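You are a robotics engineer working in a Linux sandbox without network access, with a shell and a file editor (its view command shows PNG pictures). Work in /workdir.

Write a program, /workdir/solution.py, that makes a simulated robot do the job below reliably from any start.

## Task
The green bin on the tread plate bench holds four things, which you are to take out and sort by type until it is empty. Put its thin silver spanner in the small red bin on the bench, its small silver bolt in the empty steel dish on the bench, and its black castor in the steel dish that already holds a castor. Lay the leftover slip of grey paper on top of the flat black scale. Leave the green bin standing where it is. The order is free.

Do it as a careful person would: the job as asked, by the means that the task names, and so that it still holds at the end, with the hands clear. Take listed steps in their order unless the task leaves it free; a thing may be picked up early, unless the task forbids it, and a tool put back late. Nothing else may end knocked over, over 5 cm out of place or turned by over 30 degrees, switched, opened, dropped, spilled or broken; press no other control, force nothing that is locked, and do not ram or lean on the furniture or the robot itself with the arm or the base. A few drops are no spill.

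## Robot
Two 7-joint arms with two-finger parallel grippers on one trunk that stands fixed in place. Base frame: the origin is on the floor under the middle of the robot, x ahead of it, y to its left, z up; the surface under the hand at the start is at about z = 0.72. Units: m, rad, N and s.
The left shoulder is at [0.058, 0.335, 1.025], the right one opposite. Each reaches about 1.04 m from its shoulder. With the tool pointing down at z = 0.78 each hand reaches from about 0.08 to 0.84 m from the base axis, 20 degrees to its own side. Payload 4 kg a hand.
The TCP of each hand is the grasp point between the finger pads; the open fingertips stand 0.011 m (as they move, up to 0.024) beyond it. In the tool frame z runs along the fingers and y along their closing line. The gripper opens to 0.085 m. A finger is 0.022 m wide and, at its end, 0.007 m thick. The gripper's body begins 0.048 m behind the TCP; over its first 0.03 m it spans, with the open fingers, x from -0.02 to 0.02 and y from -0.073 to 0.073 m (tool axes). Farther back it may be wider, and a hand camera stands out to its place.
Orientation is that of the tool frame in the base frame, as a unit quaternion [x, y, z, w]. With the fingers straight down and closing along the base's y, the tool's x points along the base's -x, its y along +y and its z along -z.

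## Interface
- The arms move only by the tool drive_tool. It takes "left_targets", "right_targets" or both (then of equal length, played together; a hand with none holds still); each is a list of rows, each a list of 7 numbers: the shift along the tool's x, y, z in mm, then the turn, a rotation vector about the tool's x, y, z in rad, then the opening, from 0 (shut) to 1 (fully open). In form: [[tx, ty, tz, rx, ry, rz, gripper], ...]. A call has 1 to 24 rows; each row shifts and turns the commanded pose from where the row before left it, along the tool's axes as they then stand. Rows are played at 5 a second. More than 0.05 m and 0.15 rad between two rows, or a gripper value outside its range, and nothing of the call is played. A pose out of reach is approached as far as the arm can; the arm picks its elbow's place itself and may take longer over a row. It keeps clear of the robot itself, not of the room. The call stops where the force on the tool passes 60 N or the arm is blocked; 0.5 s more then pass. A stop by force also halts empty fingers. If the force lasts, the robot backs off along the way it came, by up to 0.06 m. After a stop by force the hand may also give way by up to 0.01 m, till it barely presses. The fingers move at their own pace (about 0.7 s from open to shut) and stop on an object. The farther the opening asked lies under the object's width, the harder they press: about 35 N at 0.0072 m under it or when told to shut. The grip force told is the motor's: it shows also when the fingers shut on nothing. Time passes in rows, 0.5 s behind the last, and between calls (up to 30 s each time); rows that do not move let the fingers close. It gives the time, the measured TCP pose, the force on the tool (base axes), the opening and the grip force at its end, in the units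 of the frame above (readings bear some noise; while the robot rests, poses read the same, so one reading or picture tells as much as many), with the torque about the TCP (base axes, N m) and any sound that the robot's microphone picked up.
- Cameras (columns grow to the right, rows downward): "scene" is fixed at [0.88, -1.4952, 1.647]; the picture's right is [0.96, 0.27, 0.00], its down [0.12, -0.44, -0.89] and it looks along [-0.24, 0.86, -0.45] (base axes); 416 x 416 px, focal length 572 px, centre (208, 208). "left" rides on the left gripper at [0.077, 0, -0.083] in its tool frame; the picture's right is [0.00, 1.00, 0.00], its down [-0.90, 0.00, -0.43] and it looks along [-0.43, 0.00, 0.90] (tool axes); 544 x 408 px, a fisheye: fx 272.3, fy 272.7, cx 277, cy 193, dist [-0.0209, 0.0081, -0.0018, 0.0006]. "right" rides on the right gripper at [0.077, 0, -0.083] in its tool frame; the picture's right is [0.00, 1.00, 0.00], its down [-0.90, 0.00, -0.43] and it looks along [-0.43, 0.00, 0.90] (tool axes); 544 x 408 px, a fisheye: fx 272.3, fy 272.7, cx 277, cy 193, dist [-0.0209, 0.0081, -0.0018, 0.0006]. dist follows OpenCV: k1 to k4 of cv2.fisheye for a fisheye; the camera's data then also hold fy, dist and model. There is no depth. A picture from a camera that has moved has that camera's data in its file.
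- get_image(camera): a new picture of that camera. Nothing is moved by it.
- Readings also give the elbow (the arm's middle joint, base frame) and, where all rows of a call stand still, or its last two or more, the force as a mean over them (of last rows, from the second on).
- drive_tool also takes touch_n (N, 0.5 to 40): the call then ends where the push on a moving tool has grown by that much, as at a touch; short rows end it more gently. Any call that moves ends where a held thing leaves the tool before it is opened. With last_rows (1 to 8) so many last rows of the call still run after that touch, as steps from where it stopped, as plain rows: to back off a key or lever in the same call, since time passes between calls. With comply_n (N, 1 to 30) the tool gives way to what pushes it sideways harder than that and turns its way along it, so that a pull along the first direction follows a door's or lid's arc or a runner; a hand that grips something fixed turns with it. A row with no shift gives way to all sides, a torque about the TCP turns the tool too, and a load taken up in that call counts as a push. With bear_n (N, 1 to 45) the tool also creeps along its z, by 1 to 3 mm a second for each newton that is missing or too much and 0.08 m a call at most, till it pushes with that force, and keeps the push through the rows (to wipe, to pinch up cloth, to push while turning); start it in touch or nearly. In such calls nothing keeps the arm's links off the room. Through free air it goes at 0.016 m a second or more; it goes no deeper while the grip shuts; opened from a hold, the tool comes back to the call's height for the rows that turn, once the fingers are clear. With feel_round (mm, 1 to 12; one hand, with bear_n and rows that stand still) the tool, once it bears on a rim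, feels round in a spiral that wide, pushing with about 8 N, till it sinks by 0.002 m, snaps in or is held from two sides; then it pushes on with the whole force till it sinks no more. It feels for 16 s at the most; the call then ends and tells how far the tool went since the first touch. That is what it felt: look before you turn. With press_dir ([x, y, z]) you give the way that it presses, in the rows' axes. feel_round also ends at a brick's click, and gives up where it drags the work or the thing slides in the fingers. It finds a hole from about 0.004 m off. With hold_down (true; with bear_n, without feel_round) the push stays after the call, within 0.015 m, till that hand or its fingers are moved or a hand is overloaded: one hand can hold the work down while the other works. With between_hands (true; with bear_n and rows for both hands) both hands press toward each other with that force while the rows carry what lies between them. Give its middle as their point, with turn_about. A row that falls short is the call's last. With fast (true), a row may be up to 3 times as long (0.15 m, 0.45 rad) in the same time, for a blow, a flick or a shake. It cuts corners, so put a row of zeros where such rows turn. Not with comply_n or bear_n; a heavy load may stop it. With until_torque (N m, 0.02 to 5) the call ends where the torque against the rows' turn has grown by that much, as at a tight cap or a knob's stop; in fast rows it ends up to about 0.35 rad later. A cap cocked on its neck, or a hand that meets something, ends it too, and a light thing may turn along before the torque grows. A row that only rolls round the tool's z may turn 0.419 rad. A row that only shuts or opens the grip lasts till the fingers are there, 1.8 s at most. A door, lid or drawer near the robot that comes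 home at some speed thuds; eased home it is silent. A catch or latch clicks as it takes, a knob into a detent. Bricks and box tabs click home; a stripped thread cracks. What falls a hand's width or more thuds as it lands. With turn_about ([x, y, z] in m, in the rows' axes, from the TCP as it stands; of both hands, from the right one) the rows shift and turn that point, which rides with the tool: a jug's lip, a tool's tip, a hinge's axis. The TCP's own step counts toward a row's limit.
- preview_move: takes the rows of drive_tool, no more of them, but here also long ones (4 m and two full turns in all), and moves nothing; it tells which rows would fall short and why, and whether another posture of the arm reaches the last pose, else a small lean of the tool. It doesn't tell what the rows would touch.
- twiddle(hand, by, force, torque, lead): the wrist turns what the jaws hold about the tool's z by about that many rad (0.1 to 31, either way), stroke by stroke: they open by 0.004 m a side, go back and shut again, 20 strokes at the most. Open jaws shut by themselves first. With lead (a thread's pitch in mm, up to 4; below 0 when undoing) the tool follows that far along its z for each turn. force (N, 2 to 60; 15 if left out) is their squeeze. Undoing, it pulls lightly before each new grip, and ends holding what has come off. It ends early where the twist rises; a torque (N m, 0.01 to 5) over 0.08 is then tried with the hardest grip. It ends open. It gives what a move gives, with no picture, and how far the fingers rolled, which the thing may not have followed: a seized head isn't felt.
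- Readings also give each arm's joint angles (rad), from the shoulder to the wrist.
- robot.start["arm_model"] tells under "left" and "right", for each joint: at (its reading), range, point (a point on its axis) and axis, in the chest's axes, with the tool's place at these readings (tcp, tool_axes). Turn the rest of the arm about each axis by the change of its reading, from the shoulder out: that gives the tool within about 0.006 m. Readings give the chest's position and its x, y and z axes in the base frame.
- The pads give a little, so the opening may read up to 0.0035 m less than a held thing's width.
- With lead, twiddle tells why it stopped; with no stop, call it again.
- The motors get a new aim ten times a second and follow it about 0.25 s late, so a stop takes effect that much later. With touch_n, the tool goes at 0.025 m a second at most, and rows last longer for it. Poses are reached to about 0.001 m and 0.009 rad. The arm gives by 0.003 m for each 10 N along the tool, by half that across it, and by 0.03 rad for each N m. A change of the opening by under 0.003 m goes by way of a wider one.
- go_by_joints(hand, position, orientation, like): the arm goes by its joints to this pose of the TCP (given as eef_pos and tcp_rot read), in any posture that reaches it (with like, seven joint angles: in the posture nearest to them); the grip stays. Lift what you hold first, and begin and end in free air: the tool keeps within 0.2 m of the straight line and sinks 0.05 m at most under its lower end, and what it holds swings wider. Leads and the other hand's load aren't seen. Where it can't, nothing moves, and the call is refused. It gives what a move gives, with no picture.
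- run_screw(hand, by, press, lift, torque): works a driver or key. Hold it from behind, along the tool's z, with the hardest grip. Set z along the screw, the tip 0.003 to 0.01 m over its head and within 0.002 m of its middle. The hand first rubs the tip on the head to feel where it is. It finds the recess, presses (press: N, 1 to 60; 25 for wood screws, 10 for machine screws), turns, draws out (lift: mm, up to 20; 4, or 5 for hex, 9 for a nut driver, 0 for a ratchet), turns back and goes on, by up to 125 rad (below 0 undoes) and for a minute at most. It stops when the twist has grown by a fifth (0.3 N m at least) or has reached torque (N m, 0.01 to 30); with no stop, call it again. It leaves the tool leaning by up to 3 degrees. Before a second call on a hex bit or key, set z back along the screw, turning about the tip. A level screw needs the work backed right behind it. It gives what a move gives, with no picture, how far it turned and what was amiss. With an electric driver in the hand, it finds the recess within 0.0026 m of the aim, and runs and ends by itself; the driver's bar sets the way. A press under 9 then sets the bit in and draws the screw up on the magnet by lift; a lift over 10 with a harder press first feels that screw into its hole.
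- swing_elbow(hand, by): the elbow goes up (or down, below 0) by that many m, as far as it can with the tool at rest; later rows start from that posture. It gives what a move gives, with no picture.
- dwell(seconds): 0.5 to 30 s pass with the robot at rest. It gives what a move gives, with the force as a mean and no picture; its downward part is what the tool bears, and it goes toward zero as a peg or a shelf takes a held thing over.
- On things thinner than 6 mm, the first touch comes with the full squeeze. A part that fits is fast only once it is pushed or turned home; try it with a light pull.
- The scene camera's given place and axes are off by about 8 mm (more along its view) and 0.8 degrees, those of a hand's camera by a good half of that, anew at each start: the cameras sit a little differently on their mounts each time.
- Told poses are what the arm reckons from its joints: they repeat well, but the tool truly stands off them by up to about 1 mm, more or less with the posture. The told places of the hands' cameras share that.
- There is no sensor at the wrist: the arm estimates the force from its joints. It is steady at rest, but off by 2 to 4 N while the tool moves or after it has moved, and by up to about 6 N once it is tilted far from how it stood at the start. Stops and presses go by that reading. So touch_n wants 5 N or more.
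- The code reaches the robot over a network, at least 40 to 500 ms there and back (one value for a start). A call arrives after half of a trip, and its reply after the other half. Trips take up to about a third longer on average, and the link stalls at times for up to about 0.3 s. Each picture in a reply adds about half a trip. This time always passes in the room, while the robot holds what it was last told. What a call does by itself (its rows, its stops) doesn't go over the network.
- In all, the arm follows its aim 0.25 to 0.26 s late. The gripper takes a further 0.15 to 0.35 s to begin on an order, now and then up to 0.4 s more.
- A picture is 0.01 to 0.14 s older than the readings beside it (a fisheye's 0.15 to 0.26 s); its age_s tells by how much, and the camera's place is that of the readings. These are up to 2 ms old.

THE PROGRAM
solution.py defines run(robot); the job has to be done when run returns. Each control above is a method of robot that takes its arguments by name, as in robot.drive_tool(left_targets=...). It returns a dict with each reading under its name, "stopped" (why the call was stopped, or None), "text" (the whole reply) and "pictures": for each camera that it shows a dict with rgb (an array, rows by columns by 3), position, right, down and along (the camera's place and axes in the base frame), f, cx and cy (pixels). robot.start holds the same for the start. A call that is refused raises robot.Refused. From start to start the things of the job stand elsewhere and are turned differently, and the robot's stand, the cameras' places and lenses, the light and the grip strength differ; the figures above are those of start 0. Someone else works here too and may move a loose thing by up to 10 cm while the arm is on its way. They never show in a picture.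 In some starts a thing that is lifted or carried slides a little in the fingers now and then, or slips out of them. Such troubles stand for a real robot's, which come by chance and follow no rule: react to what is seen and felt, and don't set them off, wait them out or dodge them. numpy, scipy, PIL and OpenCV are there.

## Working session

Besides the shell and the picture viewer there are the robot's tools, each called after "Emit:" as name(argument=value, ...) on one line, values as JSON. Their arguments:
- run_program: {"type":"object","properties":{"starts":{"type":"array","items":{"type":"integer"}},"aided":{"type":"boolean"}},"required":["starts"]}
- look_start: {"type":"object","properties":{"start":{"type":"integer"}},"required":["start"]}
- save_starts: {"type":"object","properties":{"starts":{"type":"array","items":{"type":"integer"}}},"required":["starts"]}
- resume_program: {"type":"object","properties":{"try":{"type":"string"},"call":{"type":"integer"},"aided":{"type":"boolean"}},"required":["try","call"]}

Start 0 reads:
clock: 0.0
left_eef_pos: [0.4486, 0.3061, 1.1062]
left_tcp_rot: [0.0, 1.0, 0.0, 0.0]
left_ft_force: [0.0, 0.0, 0.0]
left_ft_torque: [0.0, 0.0, 0.0]
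left_finger_gap: 0.0852
left_gripper_force: 0.0
left_joint angles: [-0.482, 0.246, -0.71, 1.443, 0.159, 1.51, 2.918]
left_elbow: [0.1439, 0.382, 1.4337]
right_eef_pos: [0.374, -0.0392, 1.0361]
right_tcp_rot: [-0.001, 1.0, 0.0, 0.0]
right_ft_force: [0.0, 0.0, 0.0]
right_ft_torque: [0.0, 0.0, 0.0]
right_finger_gap: 0.0852
right_gripper_force: 0.1
right_joint angles: [0.654, 0.304, -0.122, 1.529, 0.038, 1.309, 2.361]
right_elbow: [0.1631, -0.258, 1.4259]
chest position: [0.0003, 0.0002, 1.0246]
chest axes: [[1.0, 0.0, 0.0], [0.0, 1.0, 0.0], [0.0, 0.0, 1.0]]
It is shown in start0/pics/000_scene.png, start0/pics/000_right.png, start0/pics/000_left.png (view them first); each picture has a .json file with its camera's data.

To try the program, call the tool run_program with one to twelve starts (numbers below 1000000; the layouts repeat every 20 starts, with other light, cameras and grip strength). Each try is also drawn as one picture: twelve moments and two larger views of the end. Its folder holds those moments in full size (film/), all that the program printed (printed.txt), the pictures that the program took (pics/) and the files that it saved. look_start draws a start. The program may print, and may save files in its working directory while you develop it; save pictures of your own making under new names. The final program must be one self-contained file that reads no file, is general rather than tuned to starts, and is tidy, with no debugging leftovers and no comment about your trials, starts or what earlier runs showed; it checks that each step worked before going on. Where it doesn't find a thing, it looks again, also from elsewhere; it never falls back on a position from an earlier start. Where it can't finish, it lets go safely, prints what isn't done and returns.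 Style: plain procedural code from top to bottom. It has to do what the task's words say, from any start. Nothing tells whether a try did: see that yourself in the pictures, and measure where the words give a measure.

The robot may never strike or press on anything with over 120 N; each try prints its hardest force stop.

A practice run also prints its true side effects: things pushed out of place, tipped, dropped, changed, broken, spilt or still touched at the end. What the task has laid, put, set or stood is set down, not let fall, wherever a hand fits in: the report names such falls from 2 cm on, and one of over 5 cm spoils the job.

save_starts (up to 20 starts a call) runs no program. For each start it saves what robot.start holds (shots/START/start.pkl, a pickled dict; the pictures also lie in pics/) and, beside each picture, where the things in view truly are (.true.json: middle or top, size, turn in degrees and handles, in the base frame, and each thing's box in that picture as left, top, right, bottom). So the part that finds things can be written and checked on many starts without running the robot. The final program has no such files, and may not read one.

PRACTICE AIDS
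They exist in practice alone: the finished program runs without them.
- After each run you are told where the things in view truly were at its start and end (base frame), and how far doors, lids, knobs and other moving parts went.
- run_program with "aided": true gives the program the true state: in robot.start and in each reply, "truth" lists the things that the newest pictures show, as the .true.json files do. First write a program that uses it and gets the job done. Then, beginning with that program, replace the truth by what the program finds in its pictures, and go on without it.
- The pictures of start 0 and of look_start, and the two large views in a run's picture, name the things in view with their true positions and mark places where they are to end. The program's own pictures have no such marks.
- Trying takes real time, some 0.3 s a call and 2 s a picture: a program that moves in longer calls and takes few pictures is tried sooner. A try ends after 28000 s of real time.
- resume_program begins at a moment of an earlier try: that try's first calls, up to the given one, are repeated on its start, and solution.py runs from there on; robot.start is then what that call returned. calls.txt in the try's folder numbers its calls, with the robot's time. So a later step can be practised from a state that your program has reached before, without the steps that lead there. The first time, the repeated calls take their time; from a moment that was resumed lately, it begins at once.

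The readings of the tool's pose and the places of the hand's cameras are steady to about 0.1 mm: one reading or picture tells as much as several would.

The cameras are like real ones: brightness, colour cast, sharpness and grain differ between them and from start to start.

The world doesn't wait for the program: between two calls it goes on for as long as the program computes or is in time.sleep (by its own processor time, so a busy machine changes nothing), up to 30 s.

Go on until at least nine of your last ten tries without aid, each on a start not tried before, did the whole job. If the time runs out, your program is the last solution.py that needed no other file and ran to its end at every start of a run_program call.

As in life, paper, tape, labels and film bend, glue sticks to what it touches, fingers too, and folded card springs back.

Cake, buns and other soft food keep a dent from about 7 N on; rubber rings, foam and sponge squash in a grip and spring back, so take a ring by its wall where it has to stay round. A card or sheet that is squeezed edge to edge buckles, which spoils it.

```bash
cd /workdir; ls -laR . | head -50; cat start0/pics/*.json; nproc; free -g; python3 -c "import sys, cv2, scipy, numpy; print(sys.version, cv2.__version__, scipy.__version__, numpy.__version__)"; pip list 2>/dev/null
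```

```text
.:
total 16
drwxr-xr-x  4 agent agent 4096 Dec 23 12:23 .
drwxr-xr-x 22 root  root  4096 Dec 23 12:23 ..
drwxr-xr-x  2 agent agent 4096 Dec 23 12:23 pics
drwxr-xr-x  3 agent agent 4096 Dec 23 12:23 start0

./pics:
total 8
drwxr-xr-x 2 agent agent 4096 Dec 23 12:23 .
drwxr-xr-x 4 agent agent 4096 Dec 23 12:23 ..

./start0:
total 12
drwxr-xr-x 3 agent agent 4096 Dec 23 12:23 .
drwxr-xr-x 4 agent agent 4096 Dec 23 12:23 ..
drwxr-xr-x 2 agent agent 4096 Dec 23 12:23 pics

./start0/pics:
total 1060
drwxr-xr-x 2 agent agent   4096 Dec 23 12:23 .
drwxr-xr-x 3 agent agent   4096 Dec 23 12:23 ..
-rw-r--r-- 1 agent agent    271 Jan  1  1970 000_left.json
-rw-r--r-- 1 agent agent 382684 Jan  1  1970 000_left.png
-rw-r--r-- 1 agent agent    272 Jan  1  1970 000_right.json
-rw-r--r-- 1 agent agent 343025 Jan  1  1970 000_right.png
-rw-r--r-- 1 agent agent    193 Jan  1  1970 000_scene.json
-rw-r--r-- 1 agent agent 334066 Jan  1  1970 000_scene.png
{"position": [0.3714, 0.3062, 1.189], "right": [0.0008, 1.0, -0.0001], "down": [0.9033, -0.0006, 0.429], "along": [0.429, -0.0005, -0.9033], "f": 272.3, "cx": 277.0, "cy": 193.0, "fy": 272.7, "dist": [-0.0209, 0.0081, -0.0018, 0.0006], "model": "fisheye", "age_s": 0.254}{"position": [0.2965, -0.0391, 1.1191], "right": [0.0004, 1.0, 0.001], "down": [0.9028, -0.0007, 0.4301], "along": [0.4301, 0.0007, -0.9028], "f": 272.3, "cx": 277.0, "cy": 193.0, "fy": 272.7, "dist": [-0.0209, 0.0081, -0.0018, 0.0006], "model": "fisheye", "age_s": 0.217}{"position": [0.88, -1.4952, 1.647], "right": [0.963, 0.2694, 0.0], "down": [0.122, -0.4362, -0.8916], "along": [-0.2402, 0.8586, -0.4529], "f": 571.5, "cx": 208.0, "cy": 208.0, "age_s": 0.099}2
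               total        used        free      shared  buff/cache   available
Mem:               3           0           3           0           0           3
Swap:              0           0           0
3.13.15 (main, Aug  5 2026, 12:25:43) [GCC 15.3.0] 4.12.0 1.16.1 2.3.5
```

View /workdir/start0/pics/000_scene.png

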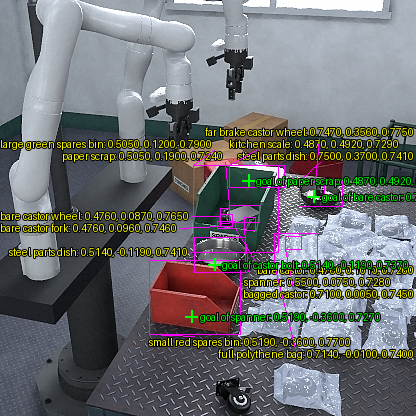

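View /workdir/start0/pics/000_right.png

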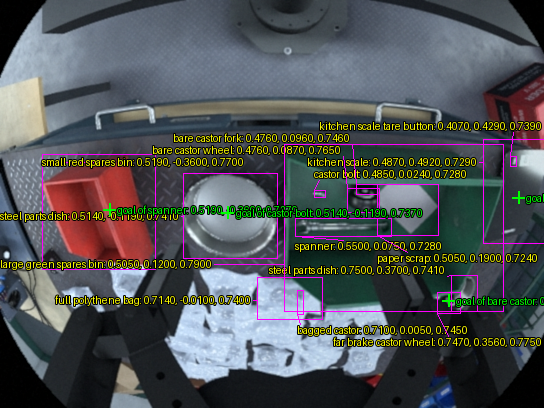

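View /workdir/start0/pics/000_left.png

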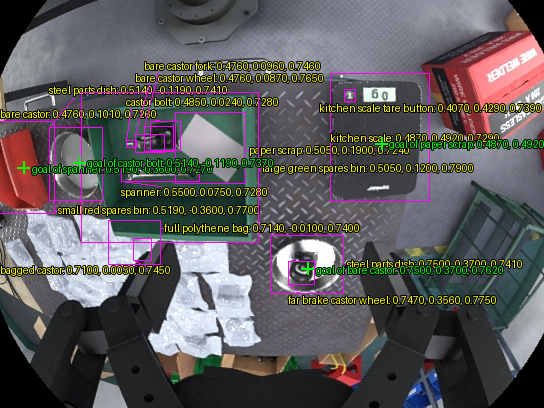

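Emit:
save_starts(starts=[0,1,2,3,4,5,6,7,8,9,10,11,12,13,14,15,16,17,18,19])

```text
shots/0: start.pkl, pics/000_scene.true.json, pics/000_right.true.json, pics/000_left.true.json
shots/1: start.pkl, pics/000_scene.true.json, pics/000_right.true.json, pics/000_left.true.json
shots/2: start.pkl, pics/000_scene.true.json, pics/000_right.true.json, pics/000_left.true.json
shots/3: start.pkl, pics/000_scene.true.json, pics/000_right.true.json, pics/000_left.true.json
shots/4: start.pkl, pics/000_scene.true.json, pics/000_right.true.json, pics/000_left.true.json
shots/5: start.pkl, pics/000_scene.true.json, pics/000_right.true.json, pics/000_left.true.json
shots/6: start.pkl, pics/000_scene.true.json, pics/000_right.true.json, pics/000_left.true.json
shots/7: start.pkl, pics/000_scene.true.json, pics/000_right.true.json, pics/000_left.true.json
shots/8: start.pkl, pics/000_scene.true.json, pics/000_right.true.json, pics/000_left.true.json
shots/9: start.pkl, pics/000_scene.true.json, pics/000_right.true.json, pics/000_left.true.json
shots/10: start.pkl, pics/000_scene.true.json, pics/000_right.true.json, pics/000_left.true.json
shots/11: start.pkl, pics/000_scene.true.json, pics/000_right.true.json, pics/000_left.true.json
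shots/12: start.pkl, pics/000_scene.true.json, pics/000_right.true.json, pics/000_left.true.json
shots/13: start.pkl, pics/000_scene.true.json, pics/000_right.true.json, pics/000_left.true.json
shots/14: start.pkl, pics/000_scene.true.json, pics/000_right.true.json, pics/000_left.true.json
shots/15: start.pkl, pics/000_scene.true.json, pics/000_right.true.json, pics/000_left.true.json
shots/16: start.pkl, pics/000_scene.true.json, pics/000_right.true.json, pics/000_left.true.json
shots/17: start.pkl, pics/000_scene.true.json, pics/000_right.true.json, pics/000_left.true.json
shots/18: start.pkl, pics/000_scene.true.json, pics/000_right.true.json, pics/000_left.true.json
shots/19: start.pkl, pics/000_scene.true.json, pics/000_right.true.json, pics/000_left.true.json
```

```bash
cd /workdir; ls -la shots/0 shots/0/pics; cat shots/0/pics/000_left.true.json; echo; cat shots/0/pics/000_scene.true.json; echo; python3 -c "
import pickle
d=pickle.load(open('shots/0/start.pkl','rb'))
for k,v in d.items():
    if k=='pictures':
        for c,p in v.items():
            print(c,{a:(b if a!='rgb' else b.shape) for a,b in p.items()})
    else: print(k,repr(v))
"
```

```text
shots/0:
total 1828
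drwxr-xr-x  3 agent agent    4096 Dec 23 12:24 .
drwxr-xr-x 22 agent agent    4096 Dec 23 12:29 ..
drwxr-xr-x  2 agent agent    4096 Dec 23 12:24 pics
-rw-r--r--  1 agent agent 1855756 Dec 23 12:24 start.pkl

shots/0/pics:
total 1016
drwxr-xr-x 2 agent agent   4096 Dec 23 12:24 .
drwxr-xr-x 3 agent agent   4096 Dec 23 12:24 ..
-rw-r--r-- 1 agent agent    271 Jan  1  1970 000_left.json
-rw-r--r-- 1 agent agent 360211 Jan  1  1970 000_left.png
-rw-r--r-- 1 agent agent   3004 Jan  1  1970 000_left.true.json
-rw-r--r-- 1 agent agent    272 Jan  1  1970 000_right.json
-rw-r--r-- 1 agent agent 324931 Jan  1  1970 000_right.png
-rw-r--r-- 1 agent agent   2980 Jan  1  1970 000_right.true.json
-rw-r--r-- 1 agent agent    193 Jan  1  1970 000_scene.json
-rw-r--r-- 1 agent agent 317817 Jan  1  1970 000_scene.png
-rw-r--r-- 1 agent agent   2952 Jan  1  1970 000_scene.true.json
{"time_s": 0.0, "things": [{"name": "bare castor", "centre": [0.476, 0.101, 0.726], "size": [0.05, 0.05, 0.004], "yaw": -89.0, "tilt": 0, "foot_top_z": [0.724, 0.729], "box": [150, 121, 180, 150]}, {"name": "steel parts dish", "centre": [0.75, 0.37, 0.741], "size": [0.15, 0.146, 0.042], "yaw": -90.0, "tilt": 0, "foot_top_z": [0.72, 0.762], "box": [270, 235, 343, 293]}, {"name": "spanner", "centre": [0.55, 0.075, 0.728], "size": [0.174, 0.03, 0.009], "yaw": -90.0, "tilt": 1, "foot_top_z": [0.722, 0.733], "handles": [[0.549, 0.074, 0.728]], "box": [121, 165, 199, 181]}, {"name": "small red spares bin", "centre": [0.519, -0.36, 0.77], "size": [0.13, 0.2, 0.1], "yaw": 93.0, "tilt": 0, "foot_top_z": [0.72, 0.82], "box": [-23, 121, 54, 213]}, {"name": "castor bolt", "centre": [0.485, 0.024, 0.728], "size": [0.02, 0.011, 0.01], "yaw": -90.0, "tilt": 8, "foot_top_z": [0.722, 0.734], "box": [126, 140, 136, 147]}, {"name":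 "steel parts dish", "centre": [0.514, -0.119, 0.741], "size": [0.15, 0.146, 0.042], "yaw": 92.0, "tilt": 0, "foot_top_z": [0.72, 0.762], "box": [49, 127, 102, 200]}, {"name": "paper scrap", "centre": [0.505, 0.19, 0.724], "corners": [[0.572, 0.214, 0.724], [0.513, 0.26, 0.724], [0.439, 0.166, 0.724], [0.498, 0.12, 0.724]], "top_z": 0.725, "own_corners": [[0.513, 0.26, 0.724], [0.439, 0.166, 0.724], [0.498, 0.12, 0.724], [0.572, 0.214, 0.724]], "lies_open": 1.0, "box": [175, 112, 245, 183]}, {"name": "kitchen scale", "centre": [0.487, 0.492, 0.729], "size": [0.17, 0.22, 0.018], "yaw": -84.0, "tilt": 0, "foot_top_z": [0.72, 0.738], "box": [330, 73, 429, 201]}, {"name": "bare castor wheel", "centre": [0.476, 0.087, 0.765], "moves": "turns", "axis": [1.0, -0.01, 0.0], "pivot": [0.476, 0.087, 0.765], "now": -0.5, "shut_open": [0.0, 360.0], "box": [135, 134, 164, 152]}, {"name": "bare castor fork", "centre": [0.476, 0.096, 0.746], "moves": "turns", "axis": [0.0, 0.0, 1.0], "pivot": [0.476, 0.101, 0.732], "now": -1.3, "shut_open": [0.0, 360.0], "box": [144, 126, 173, 151]}, {"name": "large green spares bin", "centre": [0.505, 0.12, 0.79], "size": [0.2, 0.3, 0.14], "yaw": 0.0, "tilt": 0, "foot_top_z": [0.72, 0.86], "box": [81, 92, 258, 242]}, {"name": "kitchen scale tare button", "centre": [0.407, 0.429, 0.739], "handles": [[0.407, 0.429, 0.741]], "moves": "slides", "axis": [0.0, 0.0, -1.0], "now": -0.0, "shut_open": [0.0, 0.002], "box": [344, 89, 355, 101]}, {"name": "bagged castor", "centre": [0.71, 0.005, 0.745], "size": [0.05, 0.05, 0.004], "yaw": -5.0, "tilt": 103, "foot_top_z": [0.72, 0.77], "box": [133, 238, 151, 260]}, {"name": "far brake castor wheel", "centre": [0.747, 0.356, 0.775], "moves": "turns", "axis": [0.98, -0.22, 0.0], "pivot": [0.747, 0.356, 0.775], "now":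 0.1, "shut_open": [0.0, 360.0], "box": [288, 261, 314, 284]}, {"name": "full polythene bag", "centre": [0.714, -0.01, 0.74], "corners": [[0.78, 0.054, 0.736], [0.669, 0.061, 0.732], [0.655, -0.079, 0.734], [0.759, -0.087, 0.757]], "top_z": 0.773, "box": [108, 220, 160, 264]}]}
{"time_s": 0.0, "things": [{"name": "bare castor", "centre": [0.476, 0.101, 0.726], "size": [0.05, 0.05, 0.004], "yaw": -89.0, "tilt": 0, "foot_top_z": [0.724, 0.729], "box": [217, 221, 235, 228]}, {"name": "steel parts dish", "centre": [0.75, 0.37, 0.741], "size": [0.15, 0.146, 0.042], "yaw": -90.0, "tilt": 0, "foot_top_z": [0.72, 0.762], "box": [299, 181, 342, 206]}, {"name": "spanner", "centre": [0.55, 0.075, 0.728], "size": [0.174, 0.03, 0.009], "yaw": -90.0, "tilt": 1, "foot_top_z": [0.722, 0.733], "handles": [[0.549, 0.074, 0.728]], "box": [244, 217, 255, 230]}, {"name": "small red spares bin", "centre": [0.519, -0.36, 0.77], "size": [0.13, 0.2, 0.1], "yaw": 93.0, "tilt": 0, "foot_top_z": [0.72, 0.82], "box": [149, 260, 240, 334]}, {"name": "castor bolt", "centre": [0.485, 0.024, 0.728], "size": [0.02, 0.011, 0.01], "yaw": -90.0, "tilt": 8, "foot_top_z": [0.722, 0.734]}, {"name": "steel parts dish", "centre": [0.514, -0.119, 0.741], "size": [0.15, 0.146, 0.042], "yaw": 92.0, "tilt": 0, "foot_top_z": [0.72, 0.762], "box": [194, 237, 245, 272]}, {"name": "paper scrap", "centre": [0.505, 0.19, 0.724], "corners": [[0.572, 0.214, 0.724], [0.513, 0.26, 0.724], [0.439, 0.166, 0.724], [0.498, 0.12, 0.724]], "top_z": 0.725, "own_corners": [[0.513, 0.26, 0.724], [0.439, 0.166, 0.724], [0.498, 0.12, 0.724], [0.572, 0.214, 0.724]], "lies_open": 1.0, "box": [229, 205, 259, 222]}, {"name": "kitchen scale", "centre": [0.487, 0.492, 0.729], "size": [0.17, 0.22, 0.018], "yaw": -84.0, "tilt": 0, "foot_top_z":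 [0.72, 0.738], "box": [229, 165, 284, 187]}, {"name": "bare castor wheel", "centre": [0.476, 0.087, 0.765], "moves": "turns", "axis": [1.0, -0.01, 0.0], "pivot": [0.476, 0.087, 0.765], "now": -0.5, "shut_open": [0.0, 360.0], "box": [220, 208, 229, 223]}, {"name": "bare castor fork", "centre": [0.476, 0.096, 0.746], "moves": "turns", "axis": [0.0, 0.0, 1.0], "pivot": [0.476, 0.101, 0.732], "now": -1.3, "shut_open": [0.0, 360.0], "box": [220, 214, 232, 226]}, {"name": "large green spares bin", "centre": [0.505, 0.12, 0.79], "size": [0.2, 0.3, 0.14], "yaw": 0.0, "tilt": 0, "foot_top_z": [0.72, 0.86], "box": [193, 165, 278, 252]}, {"name": "kitchen scale tare button", "centre": [0.407, 0.429, 0.739], "handles": [[0.407, 0.429, 0.741]], "moves": "slides", "axis": [0.0, 0.0, -1.0], "now": -0.0, "shut_open": [0.0, 0.002]}, {"name": "bagged castor", "centre": [0.71, 0.005, 0.745], "size": [0.05, 0.05, 0.004], "yaw": -5.0, "tilt": 103, "foot_top_z": [0.72, 0.77], "box": [285, 236, 301, 249]}, {"name": "far brake castor wheel", "centre": [0.747, 0.356, 0.775], "moves": "turns", "axis": [0.98, -0.22, 0.0], "pivot": [0.747, 0.356, 0.775], "now": 0.1, "shut_open": [0.0, 360.0], "box": [315, 181, 324, 196]}, {"name": "full polythene bag", "centre": [0.714, -0.01, 0.74], "corners": [[0.78, 0.054, 0.736], [0.669, 0.061, 0.732], [0.655, -0.079, 0.734], [0.759, -0.087, 0.757]], "top_z": 0.773, "box": [274, 233, 317, 264]}]}
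stopped None
text 'clock: 0.0\nleft_eef_pos: [0.4486, 0.3061, 1.1062]\nleft_tcp_rot: [0.0, 1.0, 0.0, 0.0]\nleft_ft_force: [0.0, 0.0, 0.0]\nleft_ft_torque: [0.0, 0.0, 0.0]\nleft_finger_gap: 0.0852\nleft_gripper_force: 0.0\nleft_joint angles: [-0.482, 0.246, -0.71, 1.443, 0.159, 1.51, 2.918]\nleft_elbow: [0.1439, 0.382, 1.4337]\nright_eef_pos: [0.374, -0.0392, 1.0361]\nright_tcp_rot: [-0.001, 1.0, 0.0, 0.0]\nright_ft_force: [0.0, 0.0, 0.0]\nright_ft_torque: [0.0, 0.0, 0.0]\nright_finger_gap: 0.0852\nright_gripper_force: 0.1\nright_joint angles: [0.654, 0.304, -0.122, 1.529, 0.038, 1.309, 2.361]\nright_elbow: [0.1631, -0.258, 1.4259]\nchest position: [0.0003, 0.0002, 1.0246]\nchest axes: [[1.0, 0.0, 0.0], [0.0, 1.0, 0.0], [0.0, 0.0, 1.0]]'
clock 0.0
left_eef_pos [0.4486, 0.3061, 1.1062]
left_tcp_rot [0.0, 1.0, 0.0, 0.0]
left_ft_force [0.0, 0.0, 0.0]
left_ft_torque [0.0, 0.0, 0.0]
left_finger_gap 0.0852
left_gripper_force 0.0
left_joint angles [-0.482, 0.246, -0.71, 1.443, 0.159, 1.51, 2.918]
left_elbow [0.1439, 0.382, 1.4337]
right_eef_pos [0.374, -0.0392, 1.0361]
right_tcp_rot [-0.001, 1.0, 0.0, 0.0]
right_ft_force [0.0, 0.0, 0.0]
right_ft_torque [0.0, 0.0, 0.0]
right_finger_gap 0.0852
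right_gripper_force 0.1
right_joint angles [0.654, 0.304, -0.122, 1.529, 0.038, 1.309, 2.361]
right_elbow [0.1631, -0.258, 1.4259]
chest position [0.0003, 0.0002, 1.0246]
chest axes [[1.0, 0.0, 0.0], [0.0, 1.0, 0.0], [0.0, 0.0, 1.0]]
scene {'position': array([ 0.88  , -1.4952,  1.647 ]), 'right': array([0.963 , 0.2694, 0.    ]), 'down': array([ 0.122 , -0.4362, -0.8916]), 'along': array([-0.2402,  0.8586, -0.4529]), 'f': 571.5, 'cx': 208.0, 'cy': 208.0, 'age_s': 0.099, 'rgb': (416, 416, 3)}
right {'position': array([ 0.2965, -0.0391,  1.1191]), 'right': array([4.e-04, 1.e+00, 1.e-03]), 'down': array([ 9.028e-01, -7.000e-04,  4.301e-01]), 'along': array([ 4.301e-01,  7.000e-04, -9.028e-01]), 'f': 272.3, 'cx': 277.0, 'cy': 193.0, 'fy': 272.7, 'dist': array([-0.0209,  0.0081, -0.0018,  0.0006]), 'model': 'fisheye', 'age_s': 0.217, 'rgb': (408, 544, 3)}
left {'position': array([0.3714, 0.3062, 1.189 ]), 'right': array([ 8.e-04,  1.e+00, -1.e-04]), 'down': array([ 9.033e-01, -6.000e-04,  4.290e-01]), 'along': array([ 4.290e-01, -5.000e-04, -9.033e-01]), 'f': 272.3, 'cx': 277.0, 'cy': 193.0, 'fy': 272.7, 'dist': array([-0.0209,  0.0081, -0.0018,  0.0006]), 'model': 'fisheye', 'age_s': 0.254, 'rgb': (408, 544, 3)}
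arm_model {'left': {'at': [-0.48241, 0.24644, -0.71017, 1.44409, 0.15917, 1.51023, 2.91871], 'range': [[-3.05433, 3.05433], [-2.19911, 2.19911], [-3.05433, 3.05433], [0.03491, 2.53073], [-3.05433, 3.05433], [-2.04204, 2.04204], [-3.05433, 3.05433]], 'point': [[0.06, 0.33, -0.1284], [0.0575, 0.3348, 0.0], [0.1, 0.3642, 0.204], [0.1442, 0.3819, 0.4091], [0.3457, 0.3298, 0.3974], [0.4488, 0.3063, 0.3909], [0.4487, 0.306, 0.2235]], 'axis': [[0.0, 0.0, -1.0], [-0.4639, 0.8859, 0.0], [0.2161, 0.1132, 0.9698], [0.2083, 0.965, -0.159], [0.9736, -0.2202, -0.0609], [0.2206, 0.9754, -0.0008], [-0.0006, -0.0006, -1.0]], 'slides': [False, False, False, False, False, False, False], 'tcp': [0.4486, 0.306, 0.0814], 'tool_axes': [[-1.0, -0.0006, 0.0006], [-0.0006, 1.0, -0.0006], [-0.0006, -0.0006, -1.0]]}, 'right': {'at': [0.65537, 0.30421, -0.12165, 1.52961, 0.03787, 1.30935, 2.36143], 'range': [[-3.05433, 3.05433], [-2.19911, 2.19911], [-3.05433, 3.05433], [0.03491, 2.53073], [-3.05433, 3.05433], [-2.04204, 2.04204], [-3.05433, 3.05433]], 'point': [[0.06, -0.33, -0.1284], [0.0633, -0.3343, 0.0], [0.1171, -0.3009, 0.2007], [0.1627, -0.2579, 0.4017], [0.3012, -0.1116, 0.3481], [0.3738, -0.0394, 0.3208], [0.3738, -0.0392, 0.1534]], 'axis': [[0.0, 0.0, 1.0], [-0.6094, 0.7928, 0.0], [-0.2375, -0.1826, -0.9541], [-0.6967, 0.7165, 0.0363], [-0.6861, -0.6802, 0.2579], [-0.7041, 0.7101, -0.0003], [-0.0006, -0.0003, 1.0]], 'slides': [False, False, False, False, False, False, False], 'tcp': [0.3739, -0.0392, 0.0113], 'tool_axes': [[-1.0, -0.001, -0.0006], [-0.001, 1.0, 0.0003], [0.0006, 0.0003, -1.0]]}}
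```

```bash
cd /workdir; mkdir -p dev; cat > dev/summ.py <<'E'
import json,pickle,glob,sys
import numpy as np
def truth(s):
    out=[]
    for c in ('left','right','scene'):
        for t in json.load(open(f'shots/{s}/pics/000_{c}.true.json'))['things']:
            if not any(o['name']==t['name'] and o['centre']==t['centre'] for o in out): out.append(t)
    return out
if __name__=='__main__':
  for s in range(20):
    d=pickle.load(open(f'shots/{s}/start.pkl','rb'))
    print('==',s,d['left_eef_pos'],d['right_eef_pos'],d['left_tcp_rot'],d['right_tcp_rot'],d['chest position'],d['scene']['position'],d['left']['f'],d['left']['cx'],d['left']['cy'])
    for t in sorted(truth(s),key=lambda t:t['name']):
        if 'bag' in t['name'] or 'fork' in t['name'] or 'tare' in t['name']: continue
        print('   ',t['name'],t['centre'],t.get('size',''),t.get('yaw',''),t.get('tilt',''),t.get('foot_top_z',''),t.get('corners',''),t.get('axis',''))
E
python3 dev/summ.py
```

```text
Traceback (most recent call last):
  File "/workdir/dev/summ.py", line 12, in <module>
    print('==',s,d['left_eef_pos'],d['right_eef_pos'],d['left_tcp_rot'],d['right_tcp_rot'],d['chest position'],d['scene']['position'],d['left']['f'],d['left']['cx'],d['left']['cy'])
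                                                                                                               ~^^^^^^^^^
KeyError: 'scene'
```

```bash
cd /workdir; cat > dev/mont.py <<'E'
import cv2,numpy as np
for c in ('left','right','scene'):
  for k in range(0,20,10):
    ims=[cv2.imread(f'shots/{s}/pics/000_{c}.png') for s in range(k,k+10)]
    for i,im in enumerate(ims): cv2.putText(im,str(k+i),(5,20),0,0.7,(0,255,255),2)
    ims+= [ims[0]*0]*2
    cv2.imwrite(f'dev/m_{c}_{k}.png',np.vstack([np.hstack(ims[i:i+4]) for i in range(0,12,4)]))
E
python3 dev/mont.py
```

```text
(no output)
```

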